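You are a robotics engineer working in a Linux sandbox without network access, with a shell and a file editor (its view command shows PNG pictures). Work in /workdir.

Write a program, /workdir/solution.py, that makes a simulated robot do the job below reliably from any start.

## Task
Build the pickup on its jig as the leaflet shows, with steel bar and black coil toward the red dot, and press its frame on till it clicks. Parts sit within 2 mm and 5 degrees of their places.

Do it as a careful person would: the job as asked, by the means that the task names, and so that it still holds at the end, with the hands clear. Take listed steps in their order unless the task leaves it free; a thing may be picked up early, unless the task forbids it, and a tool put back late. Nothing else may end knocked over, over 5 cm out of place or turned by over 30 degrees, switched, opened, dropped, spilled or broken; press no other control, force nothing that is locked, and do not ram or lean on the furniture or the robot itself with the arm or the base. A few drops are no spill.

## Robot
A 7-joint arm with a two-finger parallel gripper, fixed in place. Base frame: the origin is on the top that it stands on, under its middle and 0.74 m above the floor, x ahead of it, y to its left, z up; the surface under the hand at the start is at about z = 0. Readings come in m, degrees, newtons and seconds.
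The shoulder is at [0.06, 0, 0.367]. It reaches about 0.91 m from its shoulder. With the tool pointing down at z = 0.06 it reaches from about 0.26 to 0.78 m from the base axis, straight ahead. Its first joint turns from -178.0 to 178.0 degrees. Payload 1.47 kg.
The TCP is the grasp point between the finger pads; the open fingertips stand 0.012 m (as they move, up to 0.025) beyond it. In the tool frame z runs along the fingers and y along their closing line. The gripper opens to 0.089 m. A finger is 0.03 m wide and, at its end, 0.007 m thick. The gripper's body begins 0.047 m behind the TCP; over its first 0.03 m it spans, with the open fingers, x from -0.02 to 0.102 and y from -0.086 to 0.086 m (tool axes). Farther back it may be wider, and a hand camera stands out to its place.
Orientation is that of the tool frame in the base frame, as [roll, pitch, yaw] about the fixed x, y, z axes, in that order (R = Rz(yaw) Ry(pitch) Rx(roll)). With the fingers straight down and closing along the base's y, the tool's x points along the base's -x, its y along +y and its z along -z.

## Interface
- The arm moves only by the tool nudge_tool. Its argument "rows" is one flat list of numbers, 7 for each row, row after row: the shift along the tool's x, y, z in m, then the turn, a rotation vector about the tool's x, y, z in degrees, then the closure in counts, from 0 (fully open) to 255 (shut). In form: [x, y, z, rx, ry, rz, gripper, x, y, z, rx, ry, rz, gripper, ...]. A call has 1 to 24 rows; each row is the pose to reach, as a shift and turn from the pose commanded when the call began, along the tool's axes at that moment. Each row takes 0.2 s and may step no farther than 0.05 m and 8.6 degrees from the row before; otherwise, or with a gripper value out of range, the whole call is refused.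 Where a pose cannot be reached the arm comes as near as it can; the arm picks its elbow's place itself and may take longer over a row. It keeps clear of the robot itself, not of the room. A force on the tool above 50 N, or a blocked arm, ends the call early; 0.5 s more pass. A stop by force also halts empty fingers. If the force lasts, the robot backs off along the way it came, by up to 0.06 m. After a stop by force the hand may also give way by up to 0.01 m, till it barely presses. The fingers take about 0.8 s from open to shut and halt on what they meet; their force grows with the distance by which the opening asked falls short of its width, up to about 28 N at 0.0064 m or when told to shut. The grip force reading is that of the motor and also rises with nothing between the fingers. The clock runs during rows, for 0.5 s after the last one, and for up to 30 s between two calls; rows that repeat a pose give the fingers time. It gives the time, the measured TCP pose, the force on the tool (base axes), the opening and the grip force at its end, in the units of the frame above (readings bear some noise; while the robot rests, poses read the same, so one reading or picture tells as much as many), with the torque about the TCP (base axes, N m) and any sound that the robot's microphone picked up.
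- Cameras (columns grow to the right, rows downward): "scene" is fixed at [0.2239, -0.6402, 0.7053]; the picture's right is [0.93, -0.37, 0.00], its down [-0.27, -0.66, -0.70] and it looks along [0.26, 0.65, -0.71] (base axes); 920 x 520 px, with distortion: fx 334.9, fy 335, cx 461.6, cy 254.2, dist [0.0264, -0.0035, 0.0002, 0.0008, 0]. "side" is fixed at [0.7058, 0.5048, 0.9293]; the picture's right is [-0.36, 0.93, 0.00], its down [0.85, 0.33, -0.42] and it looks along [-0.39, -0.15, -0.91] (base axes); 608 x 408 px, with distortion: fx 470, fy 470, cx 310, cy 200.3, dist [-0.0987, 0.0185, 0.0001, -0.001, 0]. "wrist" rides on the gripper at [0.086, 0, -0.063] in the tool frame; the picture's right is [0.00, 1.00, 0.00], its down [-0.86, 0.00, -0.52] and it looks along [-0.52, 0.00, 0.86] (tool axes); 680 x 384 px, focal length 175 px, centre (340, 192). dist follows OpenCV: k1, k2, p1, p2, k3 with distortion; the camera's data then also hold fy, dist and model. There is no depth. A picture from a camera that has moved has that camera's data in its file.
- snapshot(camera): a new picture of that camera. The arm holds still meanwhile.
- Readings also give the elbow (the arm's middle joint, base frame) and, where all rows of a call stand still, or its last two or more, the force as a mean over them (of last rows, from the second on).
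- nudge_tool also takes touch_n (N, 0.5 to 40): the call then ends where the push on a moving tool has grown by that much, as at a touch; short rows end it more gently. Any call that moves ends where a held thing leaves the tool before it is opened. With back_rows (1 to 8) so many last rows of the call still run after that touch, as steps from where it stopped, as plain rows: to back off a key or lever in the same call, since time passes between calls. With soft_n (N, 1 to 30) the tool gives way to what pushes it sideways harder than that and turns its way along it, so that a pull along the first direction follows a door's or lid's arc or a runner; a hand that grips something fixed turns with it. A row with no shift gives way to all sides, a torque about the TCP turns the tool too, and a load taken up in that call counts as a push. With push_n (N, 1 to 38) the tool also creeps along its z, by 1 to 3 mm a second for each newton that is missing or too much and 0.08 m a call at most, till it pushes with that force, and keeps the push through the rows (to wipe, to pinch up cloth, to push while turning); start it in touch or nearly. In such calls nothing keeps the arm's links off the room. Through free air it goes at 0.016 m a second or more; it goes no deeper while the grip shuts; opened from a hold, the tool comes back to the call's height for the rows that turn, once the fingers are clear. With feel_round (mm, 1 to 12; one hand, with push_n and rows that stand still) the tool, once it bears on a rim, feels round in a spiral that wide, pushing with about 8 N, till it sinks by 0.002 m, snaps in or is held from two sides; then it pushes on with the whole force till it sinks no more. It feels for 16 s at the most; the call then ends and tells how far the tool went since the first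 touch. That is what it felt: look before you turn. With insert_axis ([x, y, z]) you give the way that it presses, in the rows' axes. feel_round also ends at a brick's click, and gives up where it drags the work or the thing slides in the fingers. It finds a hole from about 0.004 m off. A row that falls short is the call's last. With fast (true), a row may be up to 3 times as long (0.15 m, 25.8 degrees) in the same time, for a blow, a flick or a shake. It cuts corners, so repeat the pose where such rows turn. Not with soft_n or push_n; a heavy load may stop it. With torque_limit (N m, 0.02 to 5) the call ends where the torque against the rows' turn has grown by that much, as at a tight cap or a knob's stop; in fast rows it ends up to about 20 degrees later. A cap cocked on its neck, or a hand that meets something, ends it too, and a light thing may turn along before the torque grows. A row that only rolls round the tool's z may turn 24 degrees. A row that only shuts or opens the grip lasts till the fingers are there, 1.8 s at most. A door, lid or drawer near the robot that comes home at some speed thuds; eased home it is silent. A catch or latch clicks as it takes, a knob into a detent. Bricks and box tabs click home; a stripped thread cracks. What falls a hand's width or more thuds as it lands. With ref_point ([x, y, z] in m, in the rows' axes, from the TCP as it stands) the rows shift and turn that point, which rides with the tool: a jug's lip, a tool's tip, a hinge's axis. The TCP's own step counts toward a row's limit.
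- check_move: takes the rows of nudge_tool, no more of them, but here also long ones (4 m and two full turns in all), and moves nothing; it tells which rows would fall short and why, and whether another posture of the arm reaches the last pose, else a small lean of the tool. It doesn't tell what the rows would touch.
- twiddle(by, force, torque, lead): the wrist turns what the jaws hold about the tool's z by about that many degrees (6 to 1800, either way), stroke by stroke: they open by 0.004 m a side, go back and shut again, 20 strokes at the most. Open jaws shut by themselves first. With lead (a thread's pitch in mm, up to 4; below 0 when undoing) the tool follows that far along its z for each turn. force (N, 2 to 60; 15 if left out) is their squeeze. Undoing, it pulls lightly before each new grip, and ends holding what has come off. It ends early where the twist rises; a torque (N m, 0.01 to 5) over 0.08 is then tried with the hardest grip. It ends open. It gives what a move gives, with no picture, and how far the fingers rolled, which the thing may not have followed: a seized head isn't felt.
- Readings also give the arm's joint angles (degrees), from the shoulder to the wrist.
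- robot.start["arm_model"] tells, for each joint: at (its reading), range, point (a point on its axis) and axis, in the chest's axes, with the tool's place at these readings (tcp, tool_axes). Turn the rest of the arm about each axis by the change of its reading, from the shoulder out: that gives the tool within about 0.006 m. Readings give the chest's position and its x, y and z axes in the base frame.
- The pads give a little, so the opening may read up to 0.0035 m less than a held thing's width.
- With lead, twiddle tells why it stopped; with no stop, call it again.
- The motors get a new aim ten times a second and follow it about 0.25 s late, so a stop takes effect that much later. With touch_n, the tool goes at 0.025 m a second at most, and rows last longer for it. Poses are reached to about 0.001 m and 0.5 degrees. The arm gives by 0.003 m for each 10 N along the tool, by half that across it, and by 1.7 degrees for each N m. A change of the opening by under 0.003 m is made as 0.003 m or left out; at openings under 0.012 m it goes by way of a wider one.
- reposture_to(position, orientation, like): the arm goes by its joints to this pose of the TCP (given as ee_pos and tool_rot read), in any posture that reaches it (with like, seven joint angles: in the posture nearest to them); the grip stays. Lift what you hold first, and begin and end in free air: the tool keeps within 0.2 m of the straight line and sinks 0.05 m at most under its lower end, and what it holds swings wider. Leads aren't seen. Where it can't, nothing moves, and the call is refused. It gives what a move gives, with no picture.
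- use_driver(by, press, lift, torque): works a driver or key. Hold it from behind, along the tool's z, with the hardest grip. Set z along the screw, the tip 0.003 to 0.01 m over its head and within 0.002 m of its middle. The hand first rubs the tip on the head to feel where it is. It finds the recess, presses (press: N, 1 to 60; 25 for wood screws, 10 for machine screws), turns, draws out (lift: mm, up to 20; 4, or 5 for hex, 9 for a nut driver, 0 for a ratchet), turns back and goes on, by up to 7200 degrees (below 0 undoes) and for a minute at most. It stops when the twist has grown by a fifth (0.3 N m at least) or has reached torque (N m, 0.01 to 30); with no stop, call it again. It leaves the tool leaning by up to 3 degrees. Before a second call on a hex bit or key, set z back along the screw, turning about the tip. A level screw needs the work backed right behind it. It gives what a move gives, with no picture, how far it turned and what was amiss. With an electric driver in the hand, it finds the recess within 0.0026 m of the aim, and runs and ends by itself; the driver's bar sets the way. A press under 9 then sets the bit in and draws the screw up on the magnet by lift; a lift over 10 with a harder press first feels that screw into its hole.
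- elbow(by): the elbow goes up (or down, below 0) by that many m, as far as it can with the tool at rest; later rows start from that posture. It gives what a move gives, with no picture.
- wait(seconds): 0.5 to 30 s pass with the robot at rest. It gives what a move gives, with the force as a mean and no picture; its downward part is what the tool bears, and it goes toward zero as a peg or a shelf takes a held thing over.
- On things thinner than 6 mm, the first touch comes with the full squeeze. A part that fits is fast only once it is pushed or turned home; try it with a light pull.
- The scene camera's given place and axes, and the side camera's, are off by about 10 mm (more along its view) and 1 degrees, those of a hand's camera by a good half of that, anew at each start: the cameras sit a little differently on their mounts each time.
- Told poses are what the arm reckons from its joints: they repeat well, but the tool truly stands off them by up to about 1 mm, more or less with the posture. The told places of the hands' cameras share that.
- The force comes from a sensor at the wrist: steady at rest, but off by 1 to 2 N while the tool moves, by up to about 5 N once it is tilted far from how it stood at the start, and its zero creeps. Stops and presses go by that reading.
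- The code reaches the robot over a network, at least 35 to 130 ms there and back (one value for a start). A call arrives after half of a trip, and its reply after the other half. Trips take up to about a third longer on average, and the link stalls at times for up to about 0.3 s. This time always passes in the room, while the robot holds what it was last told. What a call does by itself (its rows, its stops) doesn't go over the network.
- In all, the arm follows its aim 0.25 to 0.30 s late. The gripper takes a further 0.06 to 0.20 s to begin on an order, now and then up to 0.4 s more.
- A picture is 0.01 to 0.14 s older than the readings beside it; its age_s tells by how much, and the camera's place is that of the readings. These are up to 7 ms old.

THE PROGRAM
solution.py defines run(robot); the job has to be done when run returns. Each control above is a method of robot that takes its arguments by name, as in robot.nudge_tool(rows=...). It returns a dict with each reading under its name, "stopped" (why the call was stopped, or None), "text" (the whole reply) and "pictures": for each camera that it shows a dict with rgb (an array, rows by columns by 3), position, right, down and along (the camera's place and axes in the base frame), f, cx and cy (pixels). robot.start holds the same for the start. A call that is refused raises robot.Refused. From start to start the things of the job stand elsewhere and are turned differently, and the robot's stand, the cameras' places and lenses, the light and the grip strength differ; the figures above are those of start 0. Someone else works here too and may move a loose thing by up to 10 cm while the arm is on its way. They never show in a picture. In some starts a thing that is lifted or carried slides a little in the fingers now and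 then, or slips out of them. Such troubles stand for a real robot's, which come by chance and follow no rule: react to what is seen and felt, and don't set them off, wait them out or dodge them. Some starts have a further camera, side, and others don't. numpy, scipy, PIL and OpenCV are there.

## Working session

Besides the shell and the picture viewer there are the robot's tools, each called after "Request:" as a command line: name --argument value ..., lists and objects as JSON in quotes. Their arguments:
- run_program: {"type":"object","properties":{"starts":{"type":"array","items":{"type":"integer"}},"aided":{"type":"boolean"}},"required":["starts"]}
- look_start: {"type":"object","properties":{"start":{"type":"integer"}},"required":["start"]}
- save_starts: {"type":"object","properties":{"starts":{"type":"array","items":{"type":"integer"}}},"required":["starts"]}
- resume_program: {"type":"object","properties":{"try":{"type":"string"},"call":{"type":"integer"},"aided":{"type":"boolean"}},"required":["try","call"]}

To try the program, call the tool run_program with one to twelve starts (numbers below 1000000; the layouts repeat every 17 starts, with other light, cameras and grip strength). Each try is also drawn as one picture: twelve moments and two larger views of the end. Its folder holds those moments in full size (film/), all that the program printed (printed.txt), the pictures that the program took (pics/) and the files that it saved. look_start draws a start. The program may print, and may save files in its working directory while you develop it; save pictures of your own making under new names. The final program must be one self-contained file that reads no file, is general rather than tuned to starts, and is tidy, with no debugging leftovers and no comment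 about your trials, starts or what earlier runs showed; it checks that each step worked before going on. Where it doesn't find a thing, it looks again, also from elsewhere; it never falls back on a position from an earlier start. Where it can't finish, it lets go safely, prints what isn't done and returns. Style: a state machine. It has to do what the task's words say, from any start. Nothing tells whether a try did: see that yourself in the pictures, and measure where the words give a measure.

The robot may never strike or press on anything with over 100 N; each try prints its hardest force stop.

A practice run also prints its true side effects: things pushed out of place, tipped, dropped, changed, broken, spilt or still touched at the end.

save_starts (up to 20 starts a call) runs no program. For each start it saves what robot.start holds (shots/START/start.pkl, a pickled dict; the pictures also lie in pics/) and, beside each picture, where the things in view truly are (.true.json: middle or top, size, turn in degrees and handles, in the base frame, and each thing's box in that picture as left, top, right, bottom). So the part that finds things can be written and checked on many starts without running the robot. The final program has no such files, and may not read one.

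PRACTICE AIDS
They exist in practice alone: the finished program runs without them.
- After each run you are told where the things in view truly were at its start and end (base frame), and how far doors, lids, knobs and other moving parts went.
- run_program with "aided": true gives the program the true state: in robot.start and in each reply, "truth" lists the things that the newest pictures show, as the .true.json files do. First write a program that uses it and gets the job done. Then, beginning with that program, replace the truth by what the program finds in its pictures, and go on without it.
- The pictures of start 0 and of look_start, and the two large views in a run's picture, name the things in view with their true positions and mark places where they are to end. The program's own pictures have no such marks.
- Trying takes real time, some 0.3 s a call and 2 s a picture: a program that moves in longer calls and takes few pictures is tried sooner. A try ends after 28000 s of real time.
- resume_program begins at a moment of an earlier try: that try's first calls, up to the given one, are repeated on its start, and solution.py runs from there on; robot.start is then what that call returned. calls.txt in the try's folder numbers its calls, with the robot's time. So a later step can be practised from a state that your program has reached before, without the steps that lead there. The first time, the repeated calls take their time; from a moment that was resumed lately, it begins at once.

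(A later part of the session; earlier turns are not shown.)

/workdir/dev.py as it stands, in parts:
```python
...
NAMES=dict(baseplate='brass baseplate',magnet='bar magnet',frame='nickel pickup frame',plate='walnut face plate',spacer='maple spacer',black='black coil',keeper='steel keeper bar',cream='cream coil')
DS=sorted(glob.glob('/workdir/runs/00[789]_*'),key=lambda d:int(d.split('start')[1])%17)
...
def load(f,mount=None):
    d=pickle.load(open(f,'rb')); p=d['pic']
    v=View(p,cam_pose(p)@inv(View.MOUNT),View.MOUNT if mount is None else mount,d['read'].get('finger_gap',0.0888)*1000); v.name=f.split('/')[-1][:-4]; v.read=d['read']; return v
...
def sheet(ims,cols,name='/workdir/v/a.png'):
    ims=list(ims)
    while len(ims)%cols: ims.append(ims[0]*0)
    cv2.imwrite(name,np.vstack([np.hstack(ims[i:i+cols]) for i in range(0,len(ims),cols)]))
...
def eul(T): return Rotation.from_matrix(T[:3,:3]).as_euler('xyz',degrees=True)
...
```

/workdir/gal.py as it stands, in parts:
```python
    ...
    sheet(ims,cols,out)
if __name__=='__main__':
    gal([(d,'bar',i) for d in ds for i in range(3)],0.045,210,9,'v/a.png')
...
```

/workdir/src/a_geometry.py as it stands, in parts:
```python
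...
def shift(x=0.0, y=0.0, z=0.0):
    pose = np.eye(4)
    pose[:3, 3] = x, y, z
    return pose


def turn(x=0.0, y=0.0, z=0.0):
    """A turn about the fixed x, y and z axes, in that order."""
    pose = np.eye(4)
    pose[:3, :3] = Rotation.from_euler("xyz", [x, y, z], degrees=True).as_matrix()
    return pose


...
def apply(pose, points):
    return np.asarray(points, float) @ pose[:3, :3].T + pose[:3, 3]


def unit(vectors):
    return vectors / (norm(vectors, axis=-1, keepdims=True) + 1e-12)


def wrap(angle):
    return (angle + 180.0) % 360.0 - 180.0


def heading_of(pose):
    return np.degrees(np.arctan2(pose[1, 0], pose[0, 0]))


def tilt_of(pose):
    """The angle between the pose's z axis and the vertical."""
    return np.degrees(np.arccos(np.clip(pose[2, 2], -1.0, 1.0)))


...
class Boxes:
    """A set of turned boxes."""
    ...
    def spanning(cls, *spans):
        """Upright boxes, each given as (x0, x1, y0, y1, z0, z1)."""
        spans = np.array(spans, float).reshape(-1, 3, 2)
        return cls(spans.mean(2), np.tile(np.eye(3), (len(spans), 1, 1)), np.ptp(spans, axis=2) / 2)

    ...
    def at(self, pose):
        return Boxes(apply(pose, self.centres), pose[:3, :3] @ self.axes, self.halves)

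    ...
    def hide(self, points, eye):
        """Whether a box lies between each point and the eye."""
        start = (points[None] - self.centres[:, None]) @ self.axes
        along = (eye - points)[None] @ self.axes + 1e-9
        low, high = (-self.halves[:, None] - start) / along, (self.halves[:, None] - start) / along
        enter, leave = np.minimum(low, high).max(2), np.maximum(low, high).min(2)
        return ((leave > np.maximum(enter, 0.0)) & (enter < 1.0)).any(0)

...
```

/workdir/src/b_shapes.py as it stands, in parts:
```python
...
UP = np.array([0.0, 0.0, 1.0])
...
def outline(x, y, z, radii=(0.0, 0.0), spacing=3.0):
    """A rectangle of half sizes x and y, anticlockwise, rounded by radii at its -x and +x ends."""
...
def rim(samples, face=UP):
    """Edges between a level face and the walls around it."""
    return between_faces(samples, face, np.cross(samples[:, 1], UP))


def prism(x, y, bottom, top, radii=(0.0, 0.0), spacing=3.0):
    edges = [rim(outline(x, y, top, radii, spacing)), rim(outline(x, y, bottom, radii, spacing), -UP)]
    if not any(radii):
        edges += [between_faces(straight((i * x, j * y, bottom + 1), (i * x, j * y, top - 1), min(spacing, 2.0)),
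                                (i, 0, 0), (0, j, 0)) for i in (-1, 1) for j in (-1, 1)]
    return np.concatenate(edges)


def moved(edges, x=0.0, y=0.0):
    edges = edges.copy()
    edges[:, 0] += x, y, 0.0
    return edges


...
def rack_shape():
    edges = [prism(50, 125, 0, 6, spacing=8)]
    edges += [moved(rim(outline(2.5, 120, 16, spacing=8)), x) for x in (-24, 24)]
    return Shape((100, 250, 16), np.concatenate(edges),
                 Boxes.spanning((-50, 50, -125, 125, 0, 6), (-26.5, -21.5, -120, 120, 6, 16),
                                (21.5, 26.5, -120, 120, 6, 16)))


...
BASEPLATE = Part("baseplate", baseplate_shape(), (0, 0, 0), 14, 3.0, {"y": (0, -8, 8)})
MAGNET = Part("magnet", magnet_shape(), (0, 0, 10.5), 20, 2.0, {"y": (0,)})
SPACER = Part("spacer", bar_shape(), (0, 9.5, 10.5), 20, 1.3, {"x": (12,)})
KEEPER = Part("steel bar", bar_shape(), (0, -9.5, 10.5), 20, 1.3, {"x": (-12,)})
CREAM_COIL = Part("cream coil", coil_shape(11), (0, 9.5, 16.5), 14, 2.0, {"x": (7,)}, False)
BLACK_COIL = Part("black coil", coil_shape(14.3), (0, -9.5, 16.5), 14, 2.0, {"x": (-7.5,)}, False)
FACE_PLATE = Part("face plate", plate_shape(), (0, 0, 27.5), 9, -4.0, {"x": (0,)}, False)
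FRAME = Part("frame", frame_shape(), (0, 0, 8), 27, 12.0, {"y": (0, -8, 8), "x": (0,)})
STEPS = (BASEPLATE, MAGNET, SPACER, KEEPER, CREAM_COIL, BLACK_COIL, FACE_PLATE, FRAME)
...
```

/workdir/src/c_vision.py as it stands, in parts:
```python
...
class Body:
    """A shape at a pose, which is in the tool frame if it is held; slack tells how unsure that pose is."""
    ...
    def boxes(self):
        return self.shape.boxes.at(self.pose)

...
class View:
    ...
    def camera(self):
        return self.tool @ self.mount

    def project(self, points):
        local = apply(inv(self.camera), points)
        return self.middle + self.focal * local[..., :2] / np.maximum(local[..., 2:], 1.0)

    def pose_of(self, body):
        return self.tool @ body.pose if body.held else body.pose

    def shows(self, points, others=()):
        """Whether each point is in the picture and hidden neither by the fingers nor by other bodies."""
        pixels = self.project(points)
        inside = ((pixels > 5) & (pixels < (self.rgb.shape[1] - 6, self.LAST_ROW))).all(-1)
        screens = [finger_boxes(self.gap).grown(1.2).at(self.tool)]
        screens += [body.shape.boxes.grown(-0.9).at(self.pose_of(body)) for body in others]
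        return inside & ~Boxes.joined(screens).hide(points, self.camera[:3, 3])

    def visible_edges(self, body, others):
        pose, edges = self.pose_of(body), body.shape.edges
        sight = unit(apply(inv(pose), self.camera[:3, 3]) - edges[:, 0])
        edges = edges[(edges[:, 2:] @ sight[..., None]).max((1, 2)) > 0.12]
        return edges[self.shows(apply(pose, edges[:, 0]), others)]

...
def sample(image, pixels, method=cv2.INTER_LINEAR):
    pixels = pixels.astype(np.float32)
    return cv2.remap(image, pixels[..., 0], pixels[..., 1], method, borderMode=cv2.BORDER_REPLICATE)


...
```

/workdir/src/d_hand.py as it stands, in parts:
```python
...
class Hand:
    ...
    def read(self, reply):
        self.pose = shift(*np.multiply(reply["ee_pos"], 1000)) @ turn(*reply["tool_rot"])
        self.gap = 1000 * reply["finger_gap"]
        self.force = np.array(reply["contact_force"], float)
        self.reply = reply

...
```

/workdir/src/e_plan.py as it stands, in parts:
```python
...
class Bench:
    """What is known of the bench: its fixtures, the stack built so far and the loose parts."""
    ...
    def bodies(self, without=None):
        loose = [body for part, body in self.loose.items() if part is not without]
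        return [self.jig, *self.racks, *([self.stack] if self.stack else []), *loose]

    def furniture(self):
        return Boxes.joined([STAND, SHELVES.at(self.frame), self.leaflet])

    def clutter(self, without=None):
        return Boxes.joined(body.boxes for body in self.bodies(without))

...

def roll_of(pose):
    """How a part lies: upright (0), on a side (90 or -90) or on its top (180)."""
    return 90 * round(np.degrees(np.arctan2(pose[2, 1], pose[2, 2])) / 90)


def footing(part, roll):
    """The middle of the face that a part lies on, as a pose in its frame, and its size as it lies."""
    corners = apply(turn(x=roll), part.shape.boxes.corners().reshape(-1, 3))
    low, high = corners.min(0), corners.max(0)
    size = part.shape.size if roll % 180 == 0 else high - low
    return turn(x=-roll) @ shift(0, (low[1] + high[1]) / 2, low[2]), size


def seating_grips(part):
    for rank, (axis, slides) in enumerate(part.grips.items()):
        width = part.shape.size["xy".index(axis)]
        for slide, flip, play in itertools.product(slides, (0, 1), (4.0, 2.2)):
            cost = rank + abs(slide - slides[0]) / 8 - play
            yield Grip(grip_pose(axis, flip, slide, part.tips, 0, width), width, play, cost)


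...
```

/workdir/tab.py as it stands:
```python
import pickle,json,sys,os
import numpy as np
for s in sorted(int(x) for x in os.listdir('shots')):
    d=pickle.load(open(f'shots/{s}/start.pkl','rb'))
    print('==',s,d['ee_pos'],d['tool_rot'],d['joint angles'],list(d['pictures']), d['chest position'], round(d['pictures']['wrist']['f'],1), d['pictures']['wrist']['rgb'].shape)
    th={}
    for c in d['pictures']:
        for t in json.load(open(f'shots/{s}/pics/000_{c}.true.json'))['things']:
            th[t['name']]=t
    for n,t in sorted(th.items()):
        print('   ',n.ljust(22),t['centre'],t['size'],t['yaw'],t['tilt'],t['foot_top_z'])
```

```bash
cd /workdir
python3 tab.py 2>/dev/null | head -60; cat > t3.py <<'EOF'
from dev import *
cal=pickle.load(open('cal.pkl','rb'))
d=DS[4]; J,M=cal[d]
ims=[]
for n in ['look0','look1']+[f'survey{k}' for k in range(12)]:
    v=load(f'{d}/{n}.pkl',M); q=inv(J)@v.tool; print(n,q[:3,3],round(heading_of(q)),round(tilt_of(q)))
    if n in('look0','survey0','survey3','survey7'): ims.append(v.rgb[...,::-1])
sheet(ims,2)
EOF
python3 t3.py
```

```text
== 0 [0.2526, 0.2739, 0.2777] [-180.0, 0.0, -180.0] [47.7, -23.2, 6.9, 148.0, 3.3, 55.1, -127.9] ['scene', 'wrist', 'side'] [0.0001, 0.0, 0.3669] 175.1 (384, 680, 3)
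    bar magnet             [0.497, 0.4, 0.003] [0.058, 0.01, 0.006] -156.0 0 [0.0, 0.006]
    black coil             [0.356, 0.641, 0.021] [0.064, 0.018, 0.015] -63.0 31 [0.005, 0.038]
    brass baseplate        [0.409, 0.29, 0.014] [0.087, 0.042, 0.027] 100.0 0 [0.0, 0.027]
    cream coil             [0.151, 0.489, 0.006] [0.064, 0.018, 0.011] -72.0 0 [0.0, 0.011]
    maple spacer           [0.219, 0.592, 0.003] [0.058, 0.007, 0.006] 49.0 0 [0.0, 0.006]
    nickel pickup frame    [0.233, 0.324, 0.028] [0.073, 0.042, 0.024] 45.0 0 [0.016, 0.04]
    steel keeper bar       [0.144, 0.376, 0.009] [0.058, 0.007, 0.006] -47.0 0 [0.006, 0.012]
    walnut face plate      [0.504, 0.514, 0.018] [0.068, 0.037, 0.003] 45.0 0 [0.016, 0.019]
== 1 [0.29, 0.3292, 0.2862] [-180.0, 0.0, -180.0] [49.1, -10.3, 5.8, 135.0, 1.2, 55.2, -125.9] ['scene', 'wrist', 'side'] [0.0, -0.0, 0.3671] 175.1 (384, 680, 3)
    bar magnet             [0.254, 0.126, 0.003] [0.058, 0.01, 0.006] -100.0 0 [0.0, 0.006]
    black coil             [0.59, 0.026, 0.007] [0.064, 0.018, 0.015] 109.0 0 [0.0, 0.015]
    brass baseplate        [0.262, -0.056, 0.014] [0.087, 0.042, 0.027] -145.0 0 [0.0, 0.027]
    copper wire spool      [-0.05, 0.372, 0.052] [0.064, 0.064, 0.08] 0.0 0 [0.012, 0.092]
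    cream coil             [0.366, -0.003, 0.006] [0.064, 0.018, 0.011] 110.0 0 [0.0, 0.011]
    leaflet                [0.3, 0.367, 0.133] [0.42, 0.193, 0.265] -7.0 0 [0.0, 0.265]
    maple spacer           [0.549, 0.181, 0.018] [0.058, 0.007, 0.006] 130.0 25 [0.006, 0.03]
    nickel pickup frame    [0.191, 0.175, 0.028] [0.073, 0.042, 0.024] -55.0 0 [0.016, 0.04]
    steel keeper bar       [0.31, 0.163, 0.003] [0.058, 0.007, 0.006] -179.0 0 [0.0, 0.006]
    walnut face plate      [0.52, 0.007, 0.018] [0.068, 0.037, 0.003] 0.0 0 [0.016, 0.019]
== 2 [0.4464, 0.0031, 0.3207] [-179.9, 0.0, -179.9] [80.0, -46.1, -64.5, 130.9, -41.9, 77.4, -144.5] ['scene', 'wrist', 'side'] [0.0, -0.0001, 0.3668] 175.1 (384, 680, 3)
    bar magnet             [0.585, -0.055, 0.003] [0.058, 0.01, 0.006] -11.0 0 [0.0, 0.006]
    black coil             [0.58, 0.151, 0.018] [0.064, 0.018, 0.015] 104.0 24 [0.005, 0.032]
    brass baseplate        [0.495, -0.053, 0.014] [0.087, 0.042, 0.027] -2.0 0 [0.0, 0.027]
    cream coil             [0.324, 0.263, 0.006] [0.064, 0.018, 0.011] 2.0 0 [0.0, 0.011]
    maple spacer           [0.718, 0.074, 0.003] [0.058, 0.007, 0.006] -86.0 0 [0.0, 0.006]
    nickel pickup frame    [0.316, 0.147, 0.025] [0.073, 0.042, 0.024] 119.0 22 [0.0, 0.05]
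    steel keeper bar       [0.414, 0.022, 0.003] [0.058, 0.007, 0.006] -130.0 0 [0.0, 0.006]
    walnut face plate      [0.62, 0.007, 0.018] [0.068, 0.037, 0.003] 0.0 0 [0.016, 0.019]
== 3 [0.4807, 0.1116, 0.3517] [-180.0, 0.0, -180.0] [97.8, -30.3, -70.6, 119.4, -29.7, 73.9, -141.1] ['scene', 'wrist', 'side'] [-0.0001, 0.0001, 0.3669] 175.1 (384, 680, 3)
    bar magnet             [0.538, -0.009, 0.003] [0.058, 0.01, 0.006] 174.0 0 [0.0, 0.006]
    black coil             [0.698, 0.05, 0.007] [0.064, 0.018, 0.015] 139.0 0 [0.0, 0.015]
    brass baseplate        [0.466, -0.089, 0.014] [0.087, 0.042, 0.027] 49.0 0 [0.0, 0.027]
    cream coil             [0.585, 0.243, 0.006] [0.064, 0.018, 0.011] -19.0 0 [0.0, 0.011]
    leaflet                [0.431, 0.4, 0.133] [0.42, 0.193, 0.265] -2.0 0 [0.0, 0.265]
    maple spacer           [0.675, -0.044, 0.003] [0.058, 0.007, 0.006] -89.0 0 [0.0, 0.006]
    nickel pickup frame    [0.323, -0.078, 0.012] [0.073, 0.042, 0.024] -122.0 0 [0.0, 0.024]
    steel keeper bar       [0.433, 0.223, 0.003] [0.058, 0.007, 0.006] 154.0 0 [0.0, 0.006]
    walnut face plate      [0.62, 0.007, 0.018] [0.068, 0.037, 0.003] 0.0 0 [0.016, 0.019]
== 4 [0.3324, 0.333, 0.2865] [180.0, 0.0, 180.0] [44.7, -4.8, 5.9, 129.3, 0.6, 55.5, -129.8] ['scene', 'wrist', 'side'] [0.0001, 0.0001, 0.3671] 175.1 (384, 680, 3)
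    bar magnet             [0.333, 0.176, 0.003] [0.058, 0.01, 0.006] 164.0 0 [0.0, 0.006]
    black coil             [0.334, -0.047, 0.007] [0.064, 0.018, 0.015] 114.0 0 [0.0, 0.015]
    brass baseplate        [0.431, 0.214, 0.014] [0.087, 0.042, 0.027] 159.0 0 [0.0, 0.027]
    copper wire spool      [0.0, 0.372, 0.052] [0.064, 0.064, 0.08] 0.0 0 [0.012, 0.092]
    cream coil             [0.241, 0.003, 0.018] [0.064, 0.018, 0.011] -58.0 19 [0.005, 0.032]
    leaflet                [0.386, 0.384, 0.133] [0.42, 0.193, 0.265] -4.0 0 [0.0, 0.265]
    maple spacer           [0.659, 0.087, 0.003] [0.058, 0.007, 0.006] 64.0 0 [0.0, 0.006]
    nickel pickup frame    [0.462, -0.037, 0.012] [0.073, 0.042, 0.024] 109.0 0 [0.0, 0.024]
    steel keeper bar       [0.236, 0.084, 0.01] [0.058, 0.007, 0.006] 82.0 90 [0.006, 0.013]
    walnut face plate      [0.57, 0.007, 0.018] [0.068, 0.037, 0.003] 0.0 0 [0.016, 0.019]
== 5 [0.3378, -0.3391, 0.2541] [180.0, 0.0, -180.0] [-50.3, -0.5, -0.3, 130.4, 0.0, 50.1, 129.3] ['scene', 'wrist', 'side'] [0.0002, -0.0001, 0.3671] 175.1 (384, 680, 3)
    bar magnet             [0.299, -0.008, 0.015] [0.058, 0.01, 0.006] -50.0 23 [0.0, 0.029]
    black coil             [0.267, -0.244, 0.007] [0.064, 0.018, 0.015] -80.0 0 [0.0, 0.015]
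    brass baseplate        [0.229, -0.092, 0.02] [0.087, 0.042, 0.027] 112.0 9 [-0.001, 0.04]
    cream coil             [0.183, -0.213, 0.006] [0.064, 0.018, 0.011] 117.0 0 [0.0, 0.011]
    maple spacer           [0.574, -0.133, 0.003] [0.058, 0.007, 0.006] 151.0 0 [0.0, 0.006]
    nickel pickup frame    [0.4, -0.006, 0.012] [0.073, 0.042, 0.024] -23.0 0 [0.0, 0.024]
    steel keeper bar       [0.437, -0.226, 0.009] [0.058, 0.007, 0.006] 13.0 90 [0.0, 0.018]
    walnut face plate      [0.408, -0.327, 0.018] [0.068, 0.037, 0.003] -45.0 0 [0.016, 0.019]
== 6 [0.4626, -0.0111, 0.2886] [-179.9, 0.0, -179.9] [75.2, -32.5, -69.2, 132.5, -33.9, 64.6, -154.6] ['scene', 'wrist', 'side'] [-0.0001, -0.0001, 0.3671] 175.1 (384, 680, 3)
look0 [-20.53 -97.13 419.82] 0 155
look1 [  6.07   1.86 420.19] 16 155
survey0 [-74.69 -24.44 170.27] -90 180
survey1 [-151.09  104.19  169.98] -90 180
survey2 [169.65 106.59 170.  ] -90 180
survey3 [170.57 -43.7  170.31] -90 180
survey4 [174.   -49.93 170.61] 0 180
survey5 [173.48  70.26 169.81] 0 180
survey6 [-85.8   69.44 169.59] 0 180
survey7 [-69.17 -47.87 169.98] 0 180
survey8 [ -64.72 -111.23  170.09] 90 180
survey9 [-120.17   65.92  170.53] 90 180
survey10 [169.37  44.54 169.1 ] 90 180
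survey11 [ 170.19 -106.28  169.83] 90 180
```

View /workdir/v/a.png

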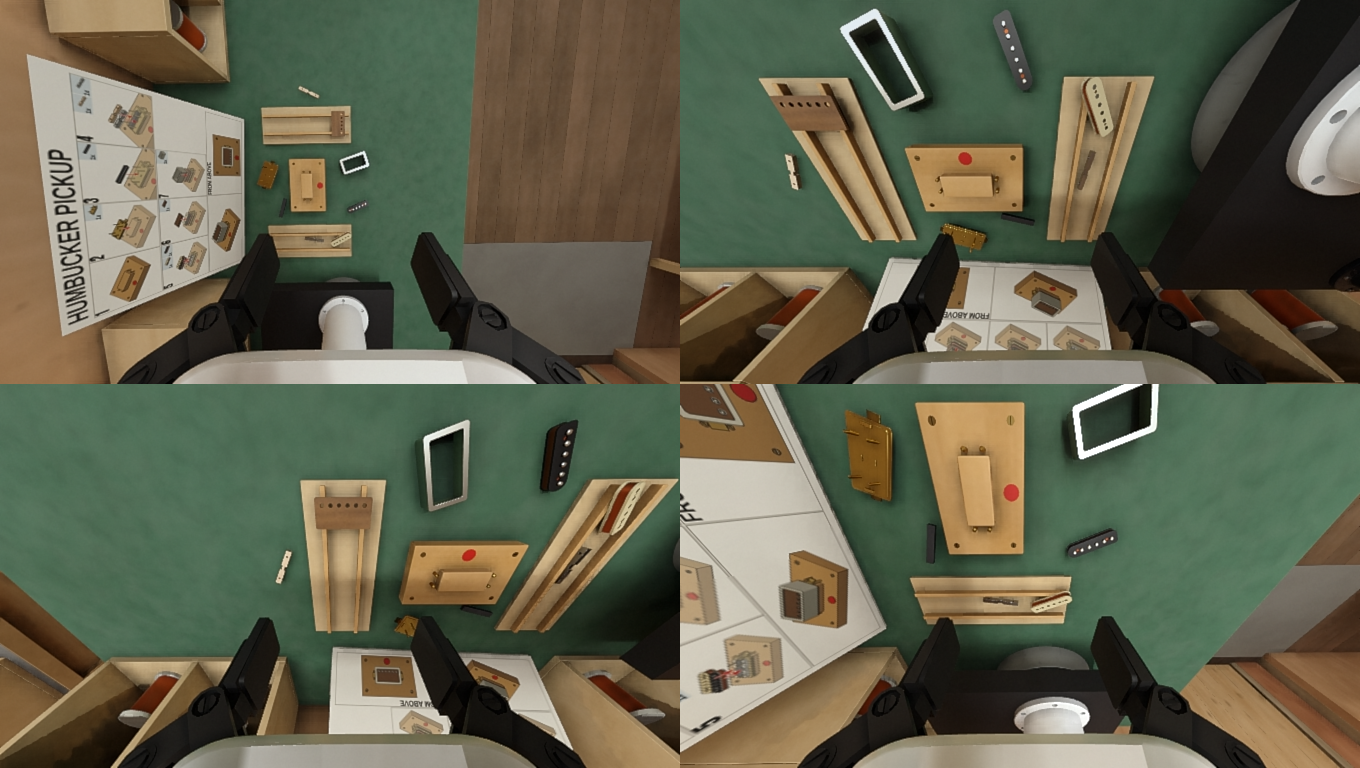

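```bash
cd /workdir && git init -q 2>/dev/null; mv src/d_hand.py src/e_hand.py; mv src/e_plan.py src/f_plan.py; cat > src/d_search.py <<'EOF'


# ---------------------------------------------------------------- searching in pictures

class EdgeMap:
    """The edges of a view that known bodies don't explain.

    Each pixel holds the edge's normal as a complex number of twice its angle, so that the edge's
    polarity drops out, and a weight: 0 where the view tells nothing, and less for what is far off.
    """

    def __init__(self, view, known=(), furniture=None):
        self.view, self.eye = view, view.camera[:3, 3]
        smooth = cv2.GaussianBlur(view.image, (0, 0), 0.6)
        normals = ((cv2.Sobel(smooth, -1, 1, 0) + 1j * cv2.Sobel(smooth, -1, 0, 1)) ** 2).sum(2) / 64
        power = np.abs(normals)
        normals /= cv2.dilate(power, np.ones((3, 3))) + 10 + 8 * np.median(power)
        self.weight = self.usable(known, furniture)
        layers = np.dstack([normals.real, normals.imag, np.ones_like(power)]) * self.weight[..., None]
        self.coarse = cv2.GaussianBlur(layers, (0, 0), 1.5) * np.float32([2.2, 2.2, 1.0])
        self.fine = cv2.GaussianBlur(layers, (0, 0), 0.5) * np.float32([1.2, 1.2, 1.0])

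    def usable(self, known, furniture):
        view, (rows, columns) = self.view, self.view.rgb.shape[:2]
        pixels = np.dstack(np.meshgrid(np.arange(1.5, columns, 4), np.arange(1.5, rows, 4)))
        ground = view.on_level(pixels.reshape(-1, 2), 0.0)
        weight = view.shows(ground) / (1 + (norm(ground - self.eye, axis=1) / (self.eye[2] + 90)) ** 4)
        if furniture is not None:
            weight *= ~furniture.hide(ground, self.eye)
        weight = cv2.resize(weight.reshape(pixels.shape[:2]).astype(np.float32), (columns, rows))
        for body in known:
            edges = view.visible_edges(body, known)
            ends = apply(view.pose_of(body), edges[:, :1] + np.array([[-3.5], [3.5]]) * edges[:, 1:2])
            cv2.polylines(weight, list(np.round(view.project(ends)).astype(np.int32)), False, 0.0, 2)
        return weight

    def response(self, edges, poses, layers):
        """For a shape at each pose: how well its edges are borne out, and the weight of that, by edge sample."""
        points, directions, first, second = edges.astype(np.float32).transpose(1, 2, 0)
        local = (inv(self.view.camera) @ poses).astype(np.float32)
        eye = -np.einsum("nji,nj->ni", local[:, :3, :3], local[:, :3, 3])
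        facing = np.maximum(*(eye @ face - (points * face).sum(0) for face in (first, second)))
        x, y, z = (local[:, :3, :3] @ points + local[:, :3, 3:]).transpose(1, 0, 2)
        dx, dy, dz = (local[:, :3, :3] @ directions).transpose(1, 0, 2)
        z = np.maximum(z, 1.0)
        x, y = x / z, y / z
        dx, dy = dx - x * dz, dy - y * dz
        column, row = self.view.middle.astype(np.float32)
        focal = np.float32(self.view.focal)
        real, imag, weight = cv2.remap(layers, column + focal * x, row + focal * y, cv2.INTER_LINEAR).transpose(2, 0, 1)
        agreement = (real * (dy * dy - dx * dx) - imag * 2 * dx * dy) / (dx * dx + dy * dy + 1e-6)
        seen = facing > 0.12 * norm(eye, axis=1, keepdims=True)
        return np.minimum(agreement, weight) * seen, weight * seen

    def sightings(self, count, area, random):
        """Pairs of pixels that lie along unexplained edges over an area, the clearer edges more often."""
        normals = self.coarse[..., 0] + 1j * self.coarse[..., 1]
        rows, columns = np.nonzero(np.abs(normals) > 0.25 * self.coarse[..., 2] + 0.02)
        pixels, normals = np.c_[columns, rows].astype(float), normals[rows, columns]
        odds = np.abs(normals) ** 2 * area(self.view.on_level(pixels, 15.0))
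        picks = np.repeat(np.arange(len(odds)), random.poisson(odds * count / max(odds.sum(), 20)))
        along = 1j * np.sqrt(normals[picks] / np.abs(normals[picks]))
        return pixels[picks], pixels[picks] + np.c_[along.real, along.imag]


def support(edges, poses, maps, fine=False):
    """How well the pictures bear out a shape's edges at each pose: about 0 for none and 1 for all of them."""
    found, sought = np.zeros(len(poses)), np.zeros(len(poses))
    for edge_map in maps:
        agreement, weight = edge_map.response(edges, poses, edge_map.fine if fine else edge_map.coarse)
        found += agreement.sum(1)
        sought += weight.sum(1)
    return found / (sought + 0.12 * len(edges))


class Relief:
    """The heights of the known things over the mat, in cells of 1 mm."""

    CORNER = np.array([-300, -900])

    def __init__(self, boxes):
        self.heights = np.zeros((1800, 1300), np.float32)
        for corners in sorted(boxes.corners(), key=lambda corners: corners[:, 2].max()):
            hull = cv2.convexHull(np.round(corners[:, :2] - self.CORNER).astype(np.int32))
            cv2.fillConvexPoly(self.heights, hull, float(corners[:, 2].max()))

    def under(self, points):
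        cells = np.clip(np.round(points[..., :2] - self.CORNER).astype(int), 0, (1299, 1799))
        return self.heights[cells[..., 1], cells[..., 0]]


def roll_of(pose):
    """How a part lies: upright (0), on a side (90 or -90) or on its top (180)."""
    return 90 * round(np.degrees(np.arctan2(pose[2, 1], pose[2, 2])) / 90)


def footing(part, roll):
    """The middle of the face that a part lies on, as a pose in its frame, and its size as it lies."""
    corners = apply(turn(x=roll), part.shape.boxes.corners().reshape(-1, 3))
    low, high = corners.min(0), corners.max(0)
    size = part.shape.size if roll % 180 == 0 else high - low
    return turn(x=-roll) @ shift(0, (low[1] + high[1]) / 2, low[2]), size


class Lie:
    """A part on one of its faces. Its states are rows of x, y, lift over what bears it, roll, pitch and heading."""

    SLOPES = np.array(list(itertools.product(range(-40, 41, 10), range(-36, 37, 6))), np.float32)

    def __init__(self, part, roll, relief):
        foot, self.size = footing(part, roll)
        self.part, self.relief, self.from_foot = part, relief, inv(foot)
        corners = part.shape.boxes.at(self.from_foot).corners()
        self.sole = np.concatenate([
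            outline(*(high - low)[:2] / 2, low[2], spacing=5)[:, 0] + (*(low + high)[:2] / 2, 0)
            for low, high in zip(corners.min(1), corners.max(1)) if min((high - low)[:2]) > 4])

    def footprints(self, states):
        """The poses of the face that it lies on, and the points of its underside, at a height of 0."""
        poses = np.tile(np.eye(4), (len(states), 1, 1))
        poses[:, :3, :3] = Rotation.from_euler("xyz", states[:, 3:], degrees=True).as_matrix()
        poses[:, :2, 3] = states[:, :2]
        return poses, self.sole @ poses[:, :3, :3].transpose(0, 2, 1) + poses[:, None, :3, 3]

    def poses(self, states):
        poses, points = self.footprints(states)
        poses[:, 2, 3] = (self.relief.under(points) - points[..., 2]).max(1) + states[:, 2]
        return poses @ self.from_foot

    def tipped(self, states):
        """Level states, each tipped so that its middle comes to rest as low as it can."""
        heights = self.relief.under(self.footprints(states)[1]) - self.sole[:, 2].astype(np.float32)
        uneven = np.ptp(heights + self.sole[:, 2], axis=1) > 1
        rises = (np.tan(np.radians(self.SLOPES)) @ (self.sole[:, 1::-1] * (1, -1)).T).astype(np.float32)
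        middles = np.array([(heights[uneven] - rise).max(1) for rise in rises])
        states[uneven, 3:5] = self.SLOPES[(middles + 0.01 * norm(self.SLOPES, axis=1, keepdims=True)).argmin(0)]
        return states

    def guesses(self, maps, area, count, random):
        """States that put one of the long upper edges on an edge in a picture."""
        length, breadth, height = self.size
        states = []
        for edge_map in maps:
            pixels, further = edge_map.sightings(count / len(maps), area, random)
            view, draws = edge_map.view, random.uniform(-1, 1, (3, len(pixels)))
            level = self.relief.under(view.on_level(pixels, 15.0)) + height + 20 * np.maximum(draws[0], 0)
            points = view.on_level(pixels, level)
            along = unit(view.on_level(further, level) - points)
            points += (along.T * draws[1] * length / 2 + np.cross(UP, along).T * np.sign(draws[2]) * breadth / 2).T
            headings = np.degrees(np.arctan2(along[:, 1], along[:, 0])) + 180 * random.integers(2, size=len(pixels))
            states.append(np.c_[points[:, :2], np.zeros((len(points), 3)), headings])
        return self.tipped(np.concatenate(states))

    def climb(self, states, maps, random):
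        """Improves each state by ever smaller random steps. Gives the states and their support."""
        edges = self.part.shape.edges
        edges = edges[::1 + len(edges) // 110]
        for scale in (1.0, 1.0, 0.8, 0.6, 0.5, 0.4, 0.3, 0.25, 0.2):
            steps = random.normal(size=(len(states), 36, 6)) * scale * (4, 1.6, 2, 10, 5, 4)
            steps *= random.random(steps.shape) < 0.55
            steps[:, 0] = 0
            slide = (steps[..., 0] + 1j * steps[..., 1]) * np.exp(1j * np.radians(states[:, 5:]))
            steps[..., 0], steps[..., 1] = slide.real, slide.imag
            trials = (states[:, None] + steps).reshape(-1, 6)
            trials[:, 3:5] = trials[:, 3:5].clip(-48, 48)
            scores = support(edges, self.poses(trials), maps, fine=scale < 0.45) - 0.008 * np.abs(trials[:, 2])
            best = scores.reshape(len(states), -1).argmax(1) + 36 * np.arange(len(states))
            states, scores = trials[best], scores[best]
        return states, scores


def distinct(states, scores, count, spacing):
    """The best states that lie apart from each other."""
    kept = []
    for index in np.argsort(-scores)[:1500]:
        apart = states[kept] - states[index]
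        if np.all(norm(apart[:, :2], axis=1) + np.abs(wrap(2 * apart[:, 5])) / 4 > spacing):
            kept.append(index)
            if len(kept) == count:
                break
    return kept


def candidates(part, rolls, maps, relief, area, count=6000):
    """Likely poses of a part within an area, as pairs of support and pose, the best first."""
    random, found = np.random.default_rng(len(maps)), []
    for roll in rolls:
        lie = Lie(part, roll, relief)
        states = lie.guesses(maps, area, count, random)
        if len(states):
            edges = part.shape.edges
            scores = support(edges[::1 + len(edges) // 50], lie.poses(states), maps)
            states, scores = lie.climb(states[distinct(states, scores, 14, 7)], maps, random)
            kept = distinct(states, scores, 4, 12)
            found += zip(scores[kept], lie.poses(states[kept]))
    return sorted(found, key=lambda entry: -entry[0])
EOF
python3 - <<'EOF'
import re
p='/workdir/src/f_plan.py'; s=open(p).read()
a=s.index('def roll_of'); b=s.index('def seating_grips'); s=s[:a]+s[b:]; open(p,'w').write(s)
p='/workdir/src/c_vision.py'; s=open(p).read()
s=s.replace('''    def pose_of(self, body):''','''    def on_level(self, pixels, height):
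        """Where the rays of pixels come down to a height."""
        rays = np.c_[(pixels - self.middle) / self.focal, np.ones(len(pixels))] @ self.camera[:3, :3].T
        eye = self.camera[:3, 3]
        return eye + rays * ((height - eye[2]) / np.minimum(rays[:, 2], -0.02))[:, None]

    def pose_of(self, body):''')
open(p,'w').write(s)
p='/workdir/src/b_shapes.py'; s=open(p).read()
s=s.replace("moved(rim(outline(2.5, 120, 16, spacing=8)), x)","moved(prism(2.5, 120, 6, 16, spacing=6), x)").replace("prism(50, 125, 0, 6, spacing=8)","prism(50, 125, 0, 6, spacing=6)")
s=s.replace('(0, 0, 8), 27, 12.0','(0, 0, 8.5), 27, 12.0')
open(p,'w').write(s)
EOF
cat >> dev.py <<'EOF'
cal=pickle.load(open('/workdir/cal.pkl','rb'))
PN=dict(baseplate=BASEPLATE,magnet=MAGNET,frame=FRAME,plate=FACE_PLATE,spacer=SPACER,black=BLACK_COIL,keeper=KEEPER,cream=CREAM_COIL)
def truth_of(V):
    T={}
    for v in V:
        for t in v.read.get('truth',[]): T[t['name']]=t
    return T
def leaf_of(d):
    T=pickle.load(open(d+'/truth.pkl','rb')); T=T['T'] if isinstance(T,dict) else T[0]
    return T.get('leaflet')
EOF
cat > t3.py <<'EOF'
from dev import *
import time
d=DS[4]; J,M=cal[d]
V=[load(f'{d}/survey{k}.pkl',M) for k in range(12)]; T=truth_of(V); L=T['leaflet']
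leaf=Boxes.spanning((-215,215,0,60,0,300)).at(shift(*np.multiply(L['centre'][:2],1000))@turn(z=L['yaw'])@shift(0,-97)@turn(x=-27))
b=Bench(J,leaf); t0=time.time()
maps=[EdgeMap(v,b.bodies(),b.furniture()) for v in V]; print(time.time()-t0)
ims=[]
for m in maps[0],maps[7]:
    n=m.fine[...,0]+1j*m.fine[...,1]
    ims.append(cv2.cvtColor(np.dstack([(np.angle(n)+np.pi)/2/np.pi*179,np.clip(abs(n)*300,0,255),np.clip(m.weight*255+abs(n)*200,0,255)]).astype(np.uint8),cv2.COLOR_HSV2BGR))
sheet(ims,2)
area=lambda P:(np.abs(apply(inv(J),P)[:,:2]-(0,-15))<(360,260)).all(1)
rel=Relief(b.clutter())
for n,p in PN.items():
    t0=time.time(); c=candidates(p,(0,90) if n in('magnet','keeper','spacer','black','cream') else (0,),maps,rel,area); t=T[NAMES[n]]
    print(n,round(time.time()-t0,1),t['centre'],t['yaw'],t['tilt'])
    for s,P in c[:4]: print('   ',round(s,2),Body(p.shape,P).centre,eul(P))
EOF
python3 t3.py
```

```text
0.7118203639984131
baseplate 0.4 [0.431, 0.214, 0.014] 159.0 0
    0.51 [432.34 214.97   5.6 ] [  3.03  -0.4  -21.51]
    0.29 [571.18   8.89  13.61] [  0.    -0.49 179.19]
    0.28 [461.66 -35.07  15.15] [ -8.87  -8.89 105.19]
    0.28 [559.95  68.2   12.33] [16.76  0.01 89.9 ]
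magnet 0.8 [0.333, 0.176, 0.003] 164.0 0
    0.54 [333.36 177.51   3.32] [  1.35  -0.41 -16.2 ]
    0.51 [586.76 190.94   8.05] [-28.25   0.02 -89.55]
    0.5 [586.43 188.22  11.8 ] [ 85.06  -3.1  -88.08]
    0.48 [658.37  88.68   5.01] [ -13.31    0.51 -115.51]
frame 0.5 [0.462, -0.037, 0.012] 109.0 0
    0.73 [462.38 -35.65  12.88] [  0.59  -0.45 108.44]
    0.32 [563.13  84.52  29.37] [40.98 -0.86 89.51]
    0.31 [562.52  70.14  28.62] [43.88 -0.04 89.13]
    0.26 [559.58 119.76  24.9 ] [-19.75   0.   -90.72]
plate 0.4 [0.57, 0.007, 0.018] 0.0 0
    0.57 [570.63   8.39  18.22] [-0.61  1.17  0.31]
    0.3 [603.61 120.51  15.16] [-27.51   0.53 -90.2 ]
    0.27 [555.87  65.67  14.9 ] [-18.03  -1.02 -90.59]
    0.26 [431.09 218.76   5.3 ] [  6.78   1.61 -21.59]
spacer 0.7 [0.659, 0.087, 0.003] 64.0 0
    0.38 [584.22  97.6   11.  ] [77.24  1.47 96.88]
    0.38 [581.84 111.35  10.62] [77.36 -1.43 90.2 ]
    0.36 [532.42  69.1   16.01] [ 90.32 -12.92  91.41]
    0.36 [586.43 191.47  10.22] [ 6.51 -1.81 92.12]
black 0.9 [0.334, -0.047, 0.007] 114.0 0
    0.45 [589.18  92.83  25.65] [ 84.82  -0.14 -87.85]
    0.43 [588.17 116.22  25.57] [ 83.68  -0.01 -86.1 ]
    0.39 [529.49  80.59  18.67] [90.37 -6.28 92.31]
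    0.39 [585.91 158.46  16.42] [ 86.01   1.2  -89.84]
keeper 0.7 [0.236, 0.084, 0.01] 82.0 90
    0.38 [584.22  97.6   11.  ] [77.24  1.47 96.88]
    0.38 [581.84 111.35  10.62] [77.36 -1.43 90.2 ]
    0.36 [532.42  69.1   16.01] [ 90.32 -12.92  91.41]
    0.36 [586.43 191.47  10.22] [ 6.51 -1.81 92.12]
cream 0.8 [0.241, 0.003, 0.018] -58.0 19
    0.46 [587.06 106.18  25.53] [ 85.22  -1.26 -86.16]
    0.44 [585.41 157.18  17.75] [97.77 -3.81 89.67]
    0.43 [586.44 116.67  32.11] [ 96.73 -13.65  91.57]
    0.43 [531.8   93.85  24.06] [ 90.65 -16.56  92.01]
```

View /workdir/v/a.png

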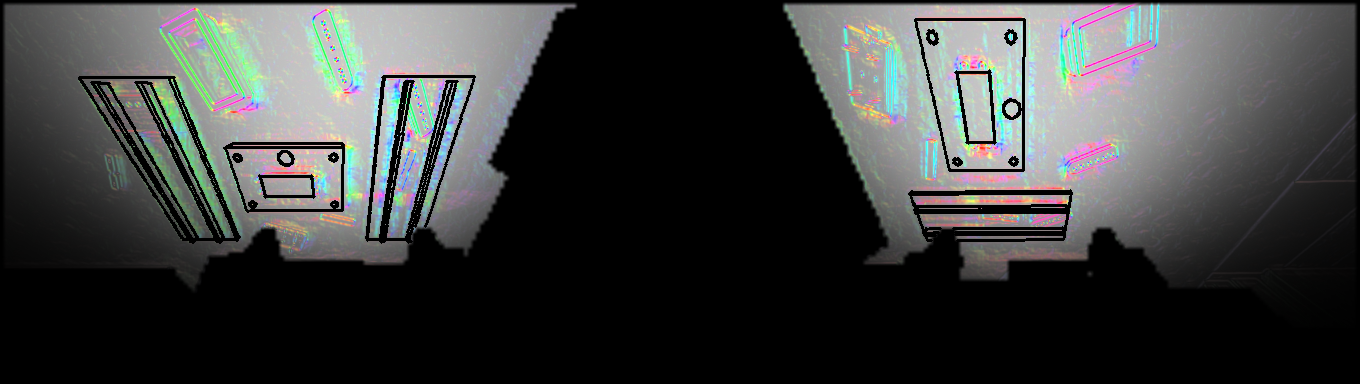

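```bash
cd /workdir && python3 - <<'EOF'
p='/workdir/src/d_search.py'; s=open(p).read()
a=s.index('        smooth = cv2.GaussianBlur(view.image'); b=s.index('    def usable')
s=s[:a]+'''        normals = ((cv2.Sobel(view.image, -1, 1, 0) + 1j * cv2.Sobel(view.image, -1, 0, 1)) ** 2).sum(2) / 64
        power = np.abs(normals)
        ridges = cv2.morphologyEx(np.sqrt(power), cv2.MORPH_TOPHAT, np.ones((5, 5))) ** 2
        normals *= ridges / (cv2.dilate(ridges, np.ones((3, 3))) + K0 + 8 * np.median(power)) / (power + 1e-6)
        self.weight = self.usable(known, furniture)
        layers = np.dstack([normals.real, normals.imag, np.ones_like(power)]) * self.weight[..., None]
        self.coarse = cv2.GaussianBlur(layers, (0, 0), 1.3) * np.float32([2.2, 2.2, 1.0])
        self.fine = layers

'''+s[b:]
s=s.replace('class EdgeMap:','K0=50\nclass EdgeMap:')
open(p,'w').write(s)
EOF
cat > ev1.py <<'EOF'
from dev import *
import dev,time,sys
from multiprocessing import Pool
cv2.setNumThreads(1)
def setup(d,ks=range(12)):
    J,M=cal[d]
    V=[load(f'{d}/survey{k}.pkl',M) for k in ks]; T=truth_of(V); L=T.get('leaflet')
    Lp=shift(*np.multiply(L['centre'][:2],1000))@turn(z=L['yaw'])@shift(0,-97) if L else J@shift(0,215)
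    b=Bench(J,Boxes.spanning((-215,215,0,60,0,300)).at(Lp@turn(x=-27)))
    return b,V,T
def good(p,P,t):
    c=Body(p.shape,P).centre
    return norm(c[:2]-np.multiply(t['centre'][:2],1000))<6 and abs(wrap(2*(heading_of(P)-t['yaw'])))<16
def job(d):
    b,V,T=setup(d); J=b.frame
    maps=[EdgeMap(v,b.bodies(),b.furniture()) for v in V]
    area=lambda P:(np.abs(apply(inv(J),P)[:,:2]-(0,-15))<(360,260)).all(1)
    rel=Relief(b.clutter()); out=[]; C=[np.multiply(T[n]['centre'][:2],1000) for n in NAMES.values() if n in T]
    for n,p in PN.items():
        c=candidates(p,(0,90) if n in('magnet','keeper','spacer','black','cream') else (0,),maps,rel,area); t=T.get(NAMES[n])
        g=max([s for s,P in c if t and good(p,P,t)]+[0]); f=max([s for s,P in c if min(norm(P[:2,3]-x) for x in C)>35]+[0])
        out.append(f'{n[:5]} {g:.2f}/{f:.2f}')
    return f"{int(d.split('start')[1])%17:2d} "+' '.join(out)
if __name__=='__main__':
    if len(sys.argv)>1: exec(sys.argv[1],dev.__dict__)
    with Pool(2) as P:
        for r in P.imap(job,DS): print(r)
EOF
export OMP_NUM_THREADS=1 OPENBLAS_NUM_THREADS=1; time python3 ev1.py
```

```text
 0 basep 0.40/0.48 magne 0.48/0.48 frame 0.51/0.19 plate 0.47/0.44 space 0.48/0.43 black 0.43/0.45 keepe 0.37/0.43 cream 0.45/0.00
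 1 basep 0.00/0.50 magne 0.00/0.56 frame 0.00/0.40 plate 0.47/0.48 space 0.00/0.48 black 0.00/0.44 keepe 0.00/0.48 cream 0.42/0.43
 2 basep 0.42/0.00 magne 0.46/0.00 frame 0.52/0.00 plate 0.46/0.00 space 0.50/0.00 black 0.37/0.00 keepe 0.31/0.00 cream 0.47/0.00
 3 basep 0.40/0.30 magne 0.38/0.48 frame 0.53/0.15 plate 0.43/0.40 space 0.51/0.37 black 0.28/0.00 keepe 0.37/0.37 cream 0.48/0.00
 4 basep 0.35/0.00 magne 0.40/0.00 frame 0.61/0.19 plate 0.47/0.00 space 0.49/0.00 black 0.43/0.00 keepe 0.35/0.00 cream 0.39/0.00
 5 basep 0.34/0.35 magne 0.40/0.41 frame 0.55/0.19 plate 0.48/0.42 space 0.45/0.36 black 0.37/0.33 keepe 0.31/0.36 cream 0.35/0.00
 6 basep 0.34/0.24 magne 0.00/0.39 frame 0.58/0.18 plate 0.46/0.31 space 0.39/0.40 black 0.36/0.26 keepe 0.33/0.40 cream 0.50/0.00
 7 basep 0.35/0.25 magne 0.40/0.00 frame 0.54/0.00 plate 0.44/0.26 space 0.45/0.00 black 0.32/0.00 keepe 0.40/0.00 cream 0.51/0.00multiprocessing.pool.RemoteTraceback: 
"""
Traceback (most recent call last):
  File "/workdir/ev1.py", line 15, in job
    b,V,T=setup(d); J=b.frame
          ~~~~~^^^
  File "/workdir/ev1.py", line 7, in setup
    V=[load(f'{d}/survey{k}.pkl',M) for k in ks]; T=truth_of(V); L=T.get('leaflet')
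       ~~~~^^^^^^^^^^^^^^^^^^^^^^^^
  File "/workdir/dev.py", line 10, in load
    d=pickle.load(open(f,'rb')); p=d['pic']
                  ~~~~^^^^^^^^
FileNotFoundError: [Errno 2] No such file or directory: '/workdir/runs/008_start25/survey1.pkl'
"""

The above exception was the direct cause of the following exception:

Traceback (most recent call last):
  File "/workdir/ev1.py", line 27, in <module>
    for r in P.imap(job,DS): print(r)
             ~~~~~~^^^^^^^^
FileNotFoundError: [Errno 2] No such file or directory: '/workdir/runs/008_start25/survey1.pkl'

real	0m22.600s
user	0m43.376s
sys	0m0.862s
```

```bash
cd /workdir && export OMP_NUM_THREADS=1 OPENBLAS_NUM_THREADS=1; sed -i "s|for k in ks\]; T=truth_of(V)|for k in ks if os.path.exists(f'{d}/survey{k}.pkl')]; T=truth_of(V)|" ev1.py && cat > t3.py <<'EOF'
from ev1 import *
ims=[]
for i in (0,1,3,5):
    b,V,T=setup(DS[i]); J=b.frame
    maps=[EdgeMap(v,b.bodies(),b.furniture()) for v in V]
    area=lambda P:(np.abs(apply(inv(J),P)[:,:2]-(0,-15))<(360,260)).all(1)
    rel=Relief(b.clutter()); print(i,len(V),'leaflet' in T)
    for p in (FACE_PLATE,MAGNET):
        for s,P in candidates(p,(0,),maps,rel,area)[:3]: print('  ',p.name,round(s,2),p6(inv(J)@P))
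    if i<2:
      m=maps[0]; n=m.fine[...,0]+1j*m.fine[...,1]
      ims+=[m.view.rgb[...,::-1],cv2.cvtColor(np.dstack([(np.angle(n)+np.pi)/2/np.pi*179,np.clip(abs(n)*400,0,255),np.clip(m.weight*200+abs(n)*200,0,255)]).astype(np.uint8),cv2.COLOR_HSV2BGR)]
sheet(ims,2)
EOF
python3 t3.py
```

```text
0 12 True
   face plate 0.47 [169.8  -90.15  16.8   -1.01   0.12   0.75]
   face plate 0.44 [-157.59  212.85    4.79   -6.82    3.42  179.95]
   face plate 0.44 [-137.95  212.87    5.47    7.04   -0.53    1.1 ]
   magnet 0.48 [  84.49 -166.64    0.29   -1.09    0.29  -21.  ]
   magnet 0.48 [-145.83  199.68    3.21    7.48    1.5     1.89]
   magnet 0.37 [ 23.07 166.89   0.85   2.78  -0.63   3.96]
1 12 True
   face plate 0.48 [-157.67  203.41    1.33   10.94    0.08  173.27]
   face plate 0.47 [169.83 -89.98  16.87  -0.63  -1.6    0.58]
   face plate 0.47 [-113.56  198.51    2.47   -4.53   -0.82   -6.27]
   magnet 0.56 [-150.68  192.04    1.83   32.34   -0.28   -6.45]
   magnet 0.51 [-51.72 179.43   2.97  12.98   1.49  -5.87]
   magnet 0.51 [-215.68  198.57    1.49  -16.56   -0.15  173.9 ]
3 12 True
   face plate 0.43 [170.07 -89.85  16.32   0.89   0.43  -0.58]
   face plate 0.4 [-193.59  232.13    6.82  -21.09    0.49  177.9 ]
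   face plate 0.27 [137.07 154.85   5.98 -15.02   2.03 -17.55]
   magnet 0.48 [-199.09  219.53    2.75  -33.29    4.62  174.33]
   magnet 0.38 [  88.63 -105.71    0.25    1.35    0.31   -6.95]
   magnet 0.34 [ 223.17 -141.09    1.36   16.11   -2.7    91.8 ]
5 12 True
   face plate 0.48 [169.94 -89.82  16.95   3.46  -0.31   0.57]
   face plate 0.42 [-130.96  240.59    6.8   -24.22    0.38  178.75]
   face plate 0.39 [-104.21  238.75    7.49  -21.18   -1.03 -179.94]
   magnet 0.41 [  2.03 223.49   3.43  -4.21   0.71 178.66]
   magnet 0.4 [-134.37   58.21   12.33    0.66  -21.56  174.85]
   magnet 0.33 [ 150.24  164.93    0.55   -3.68   -0.31 -164.01]
```

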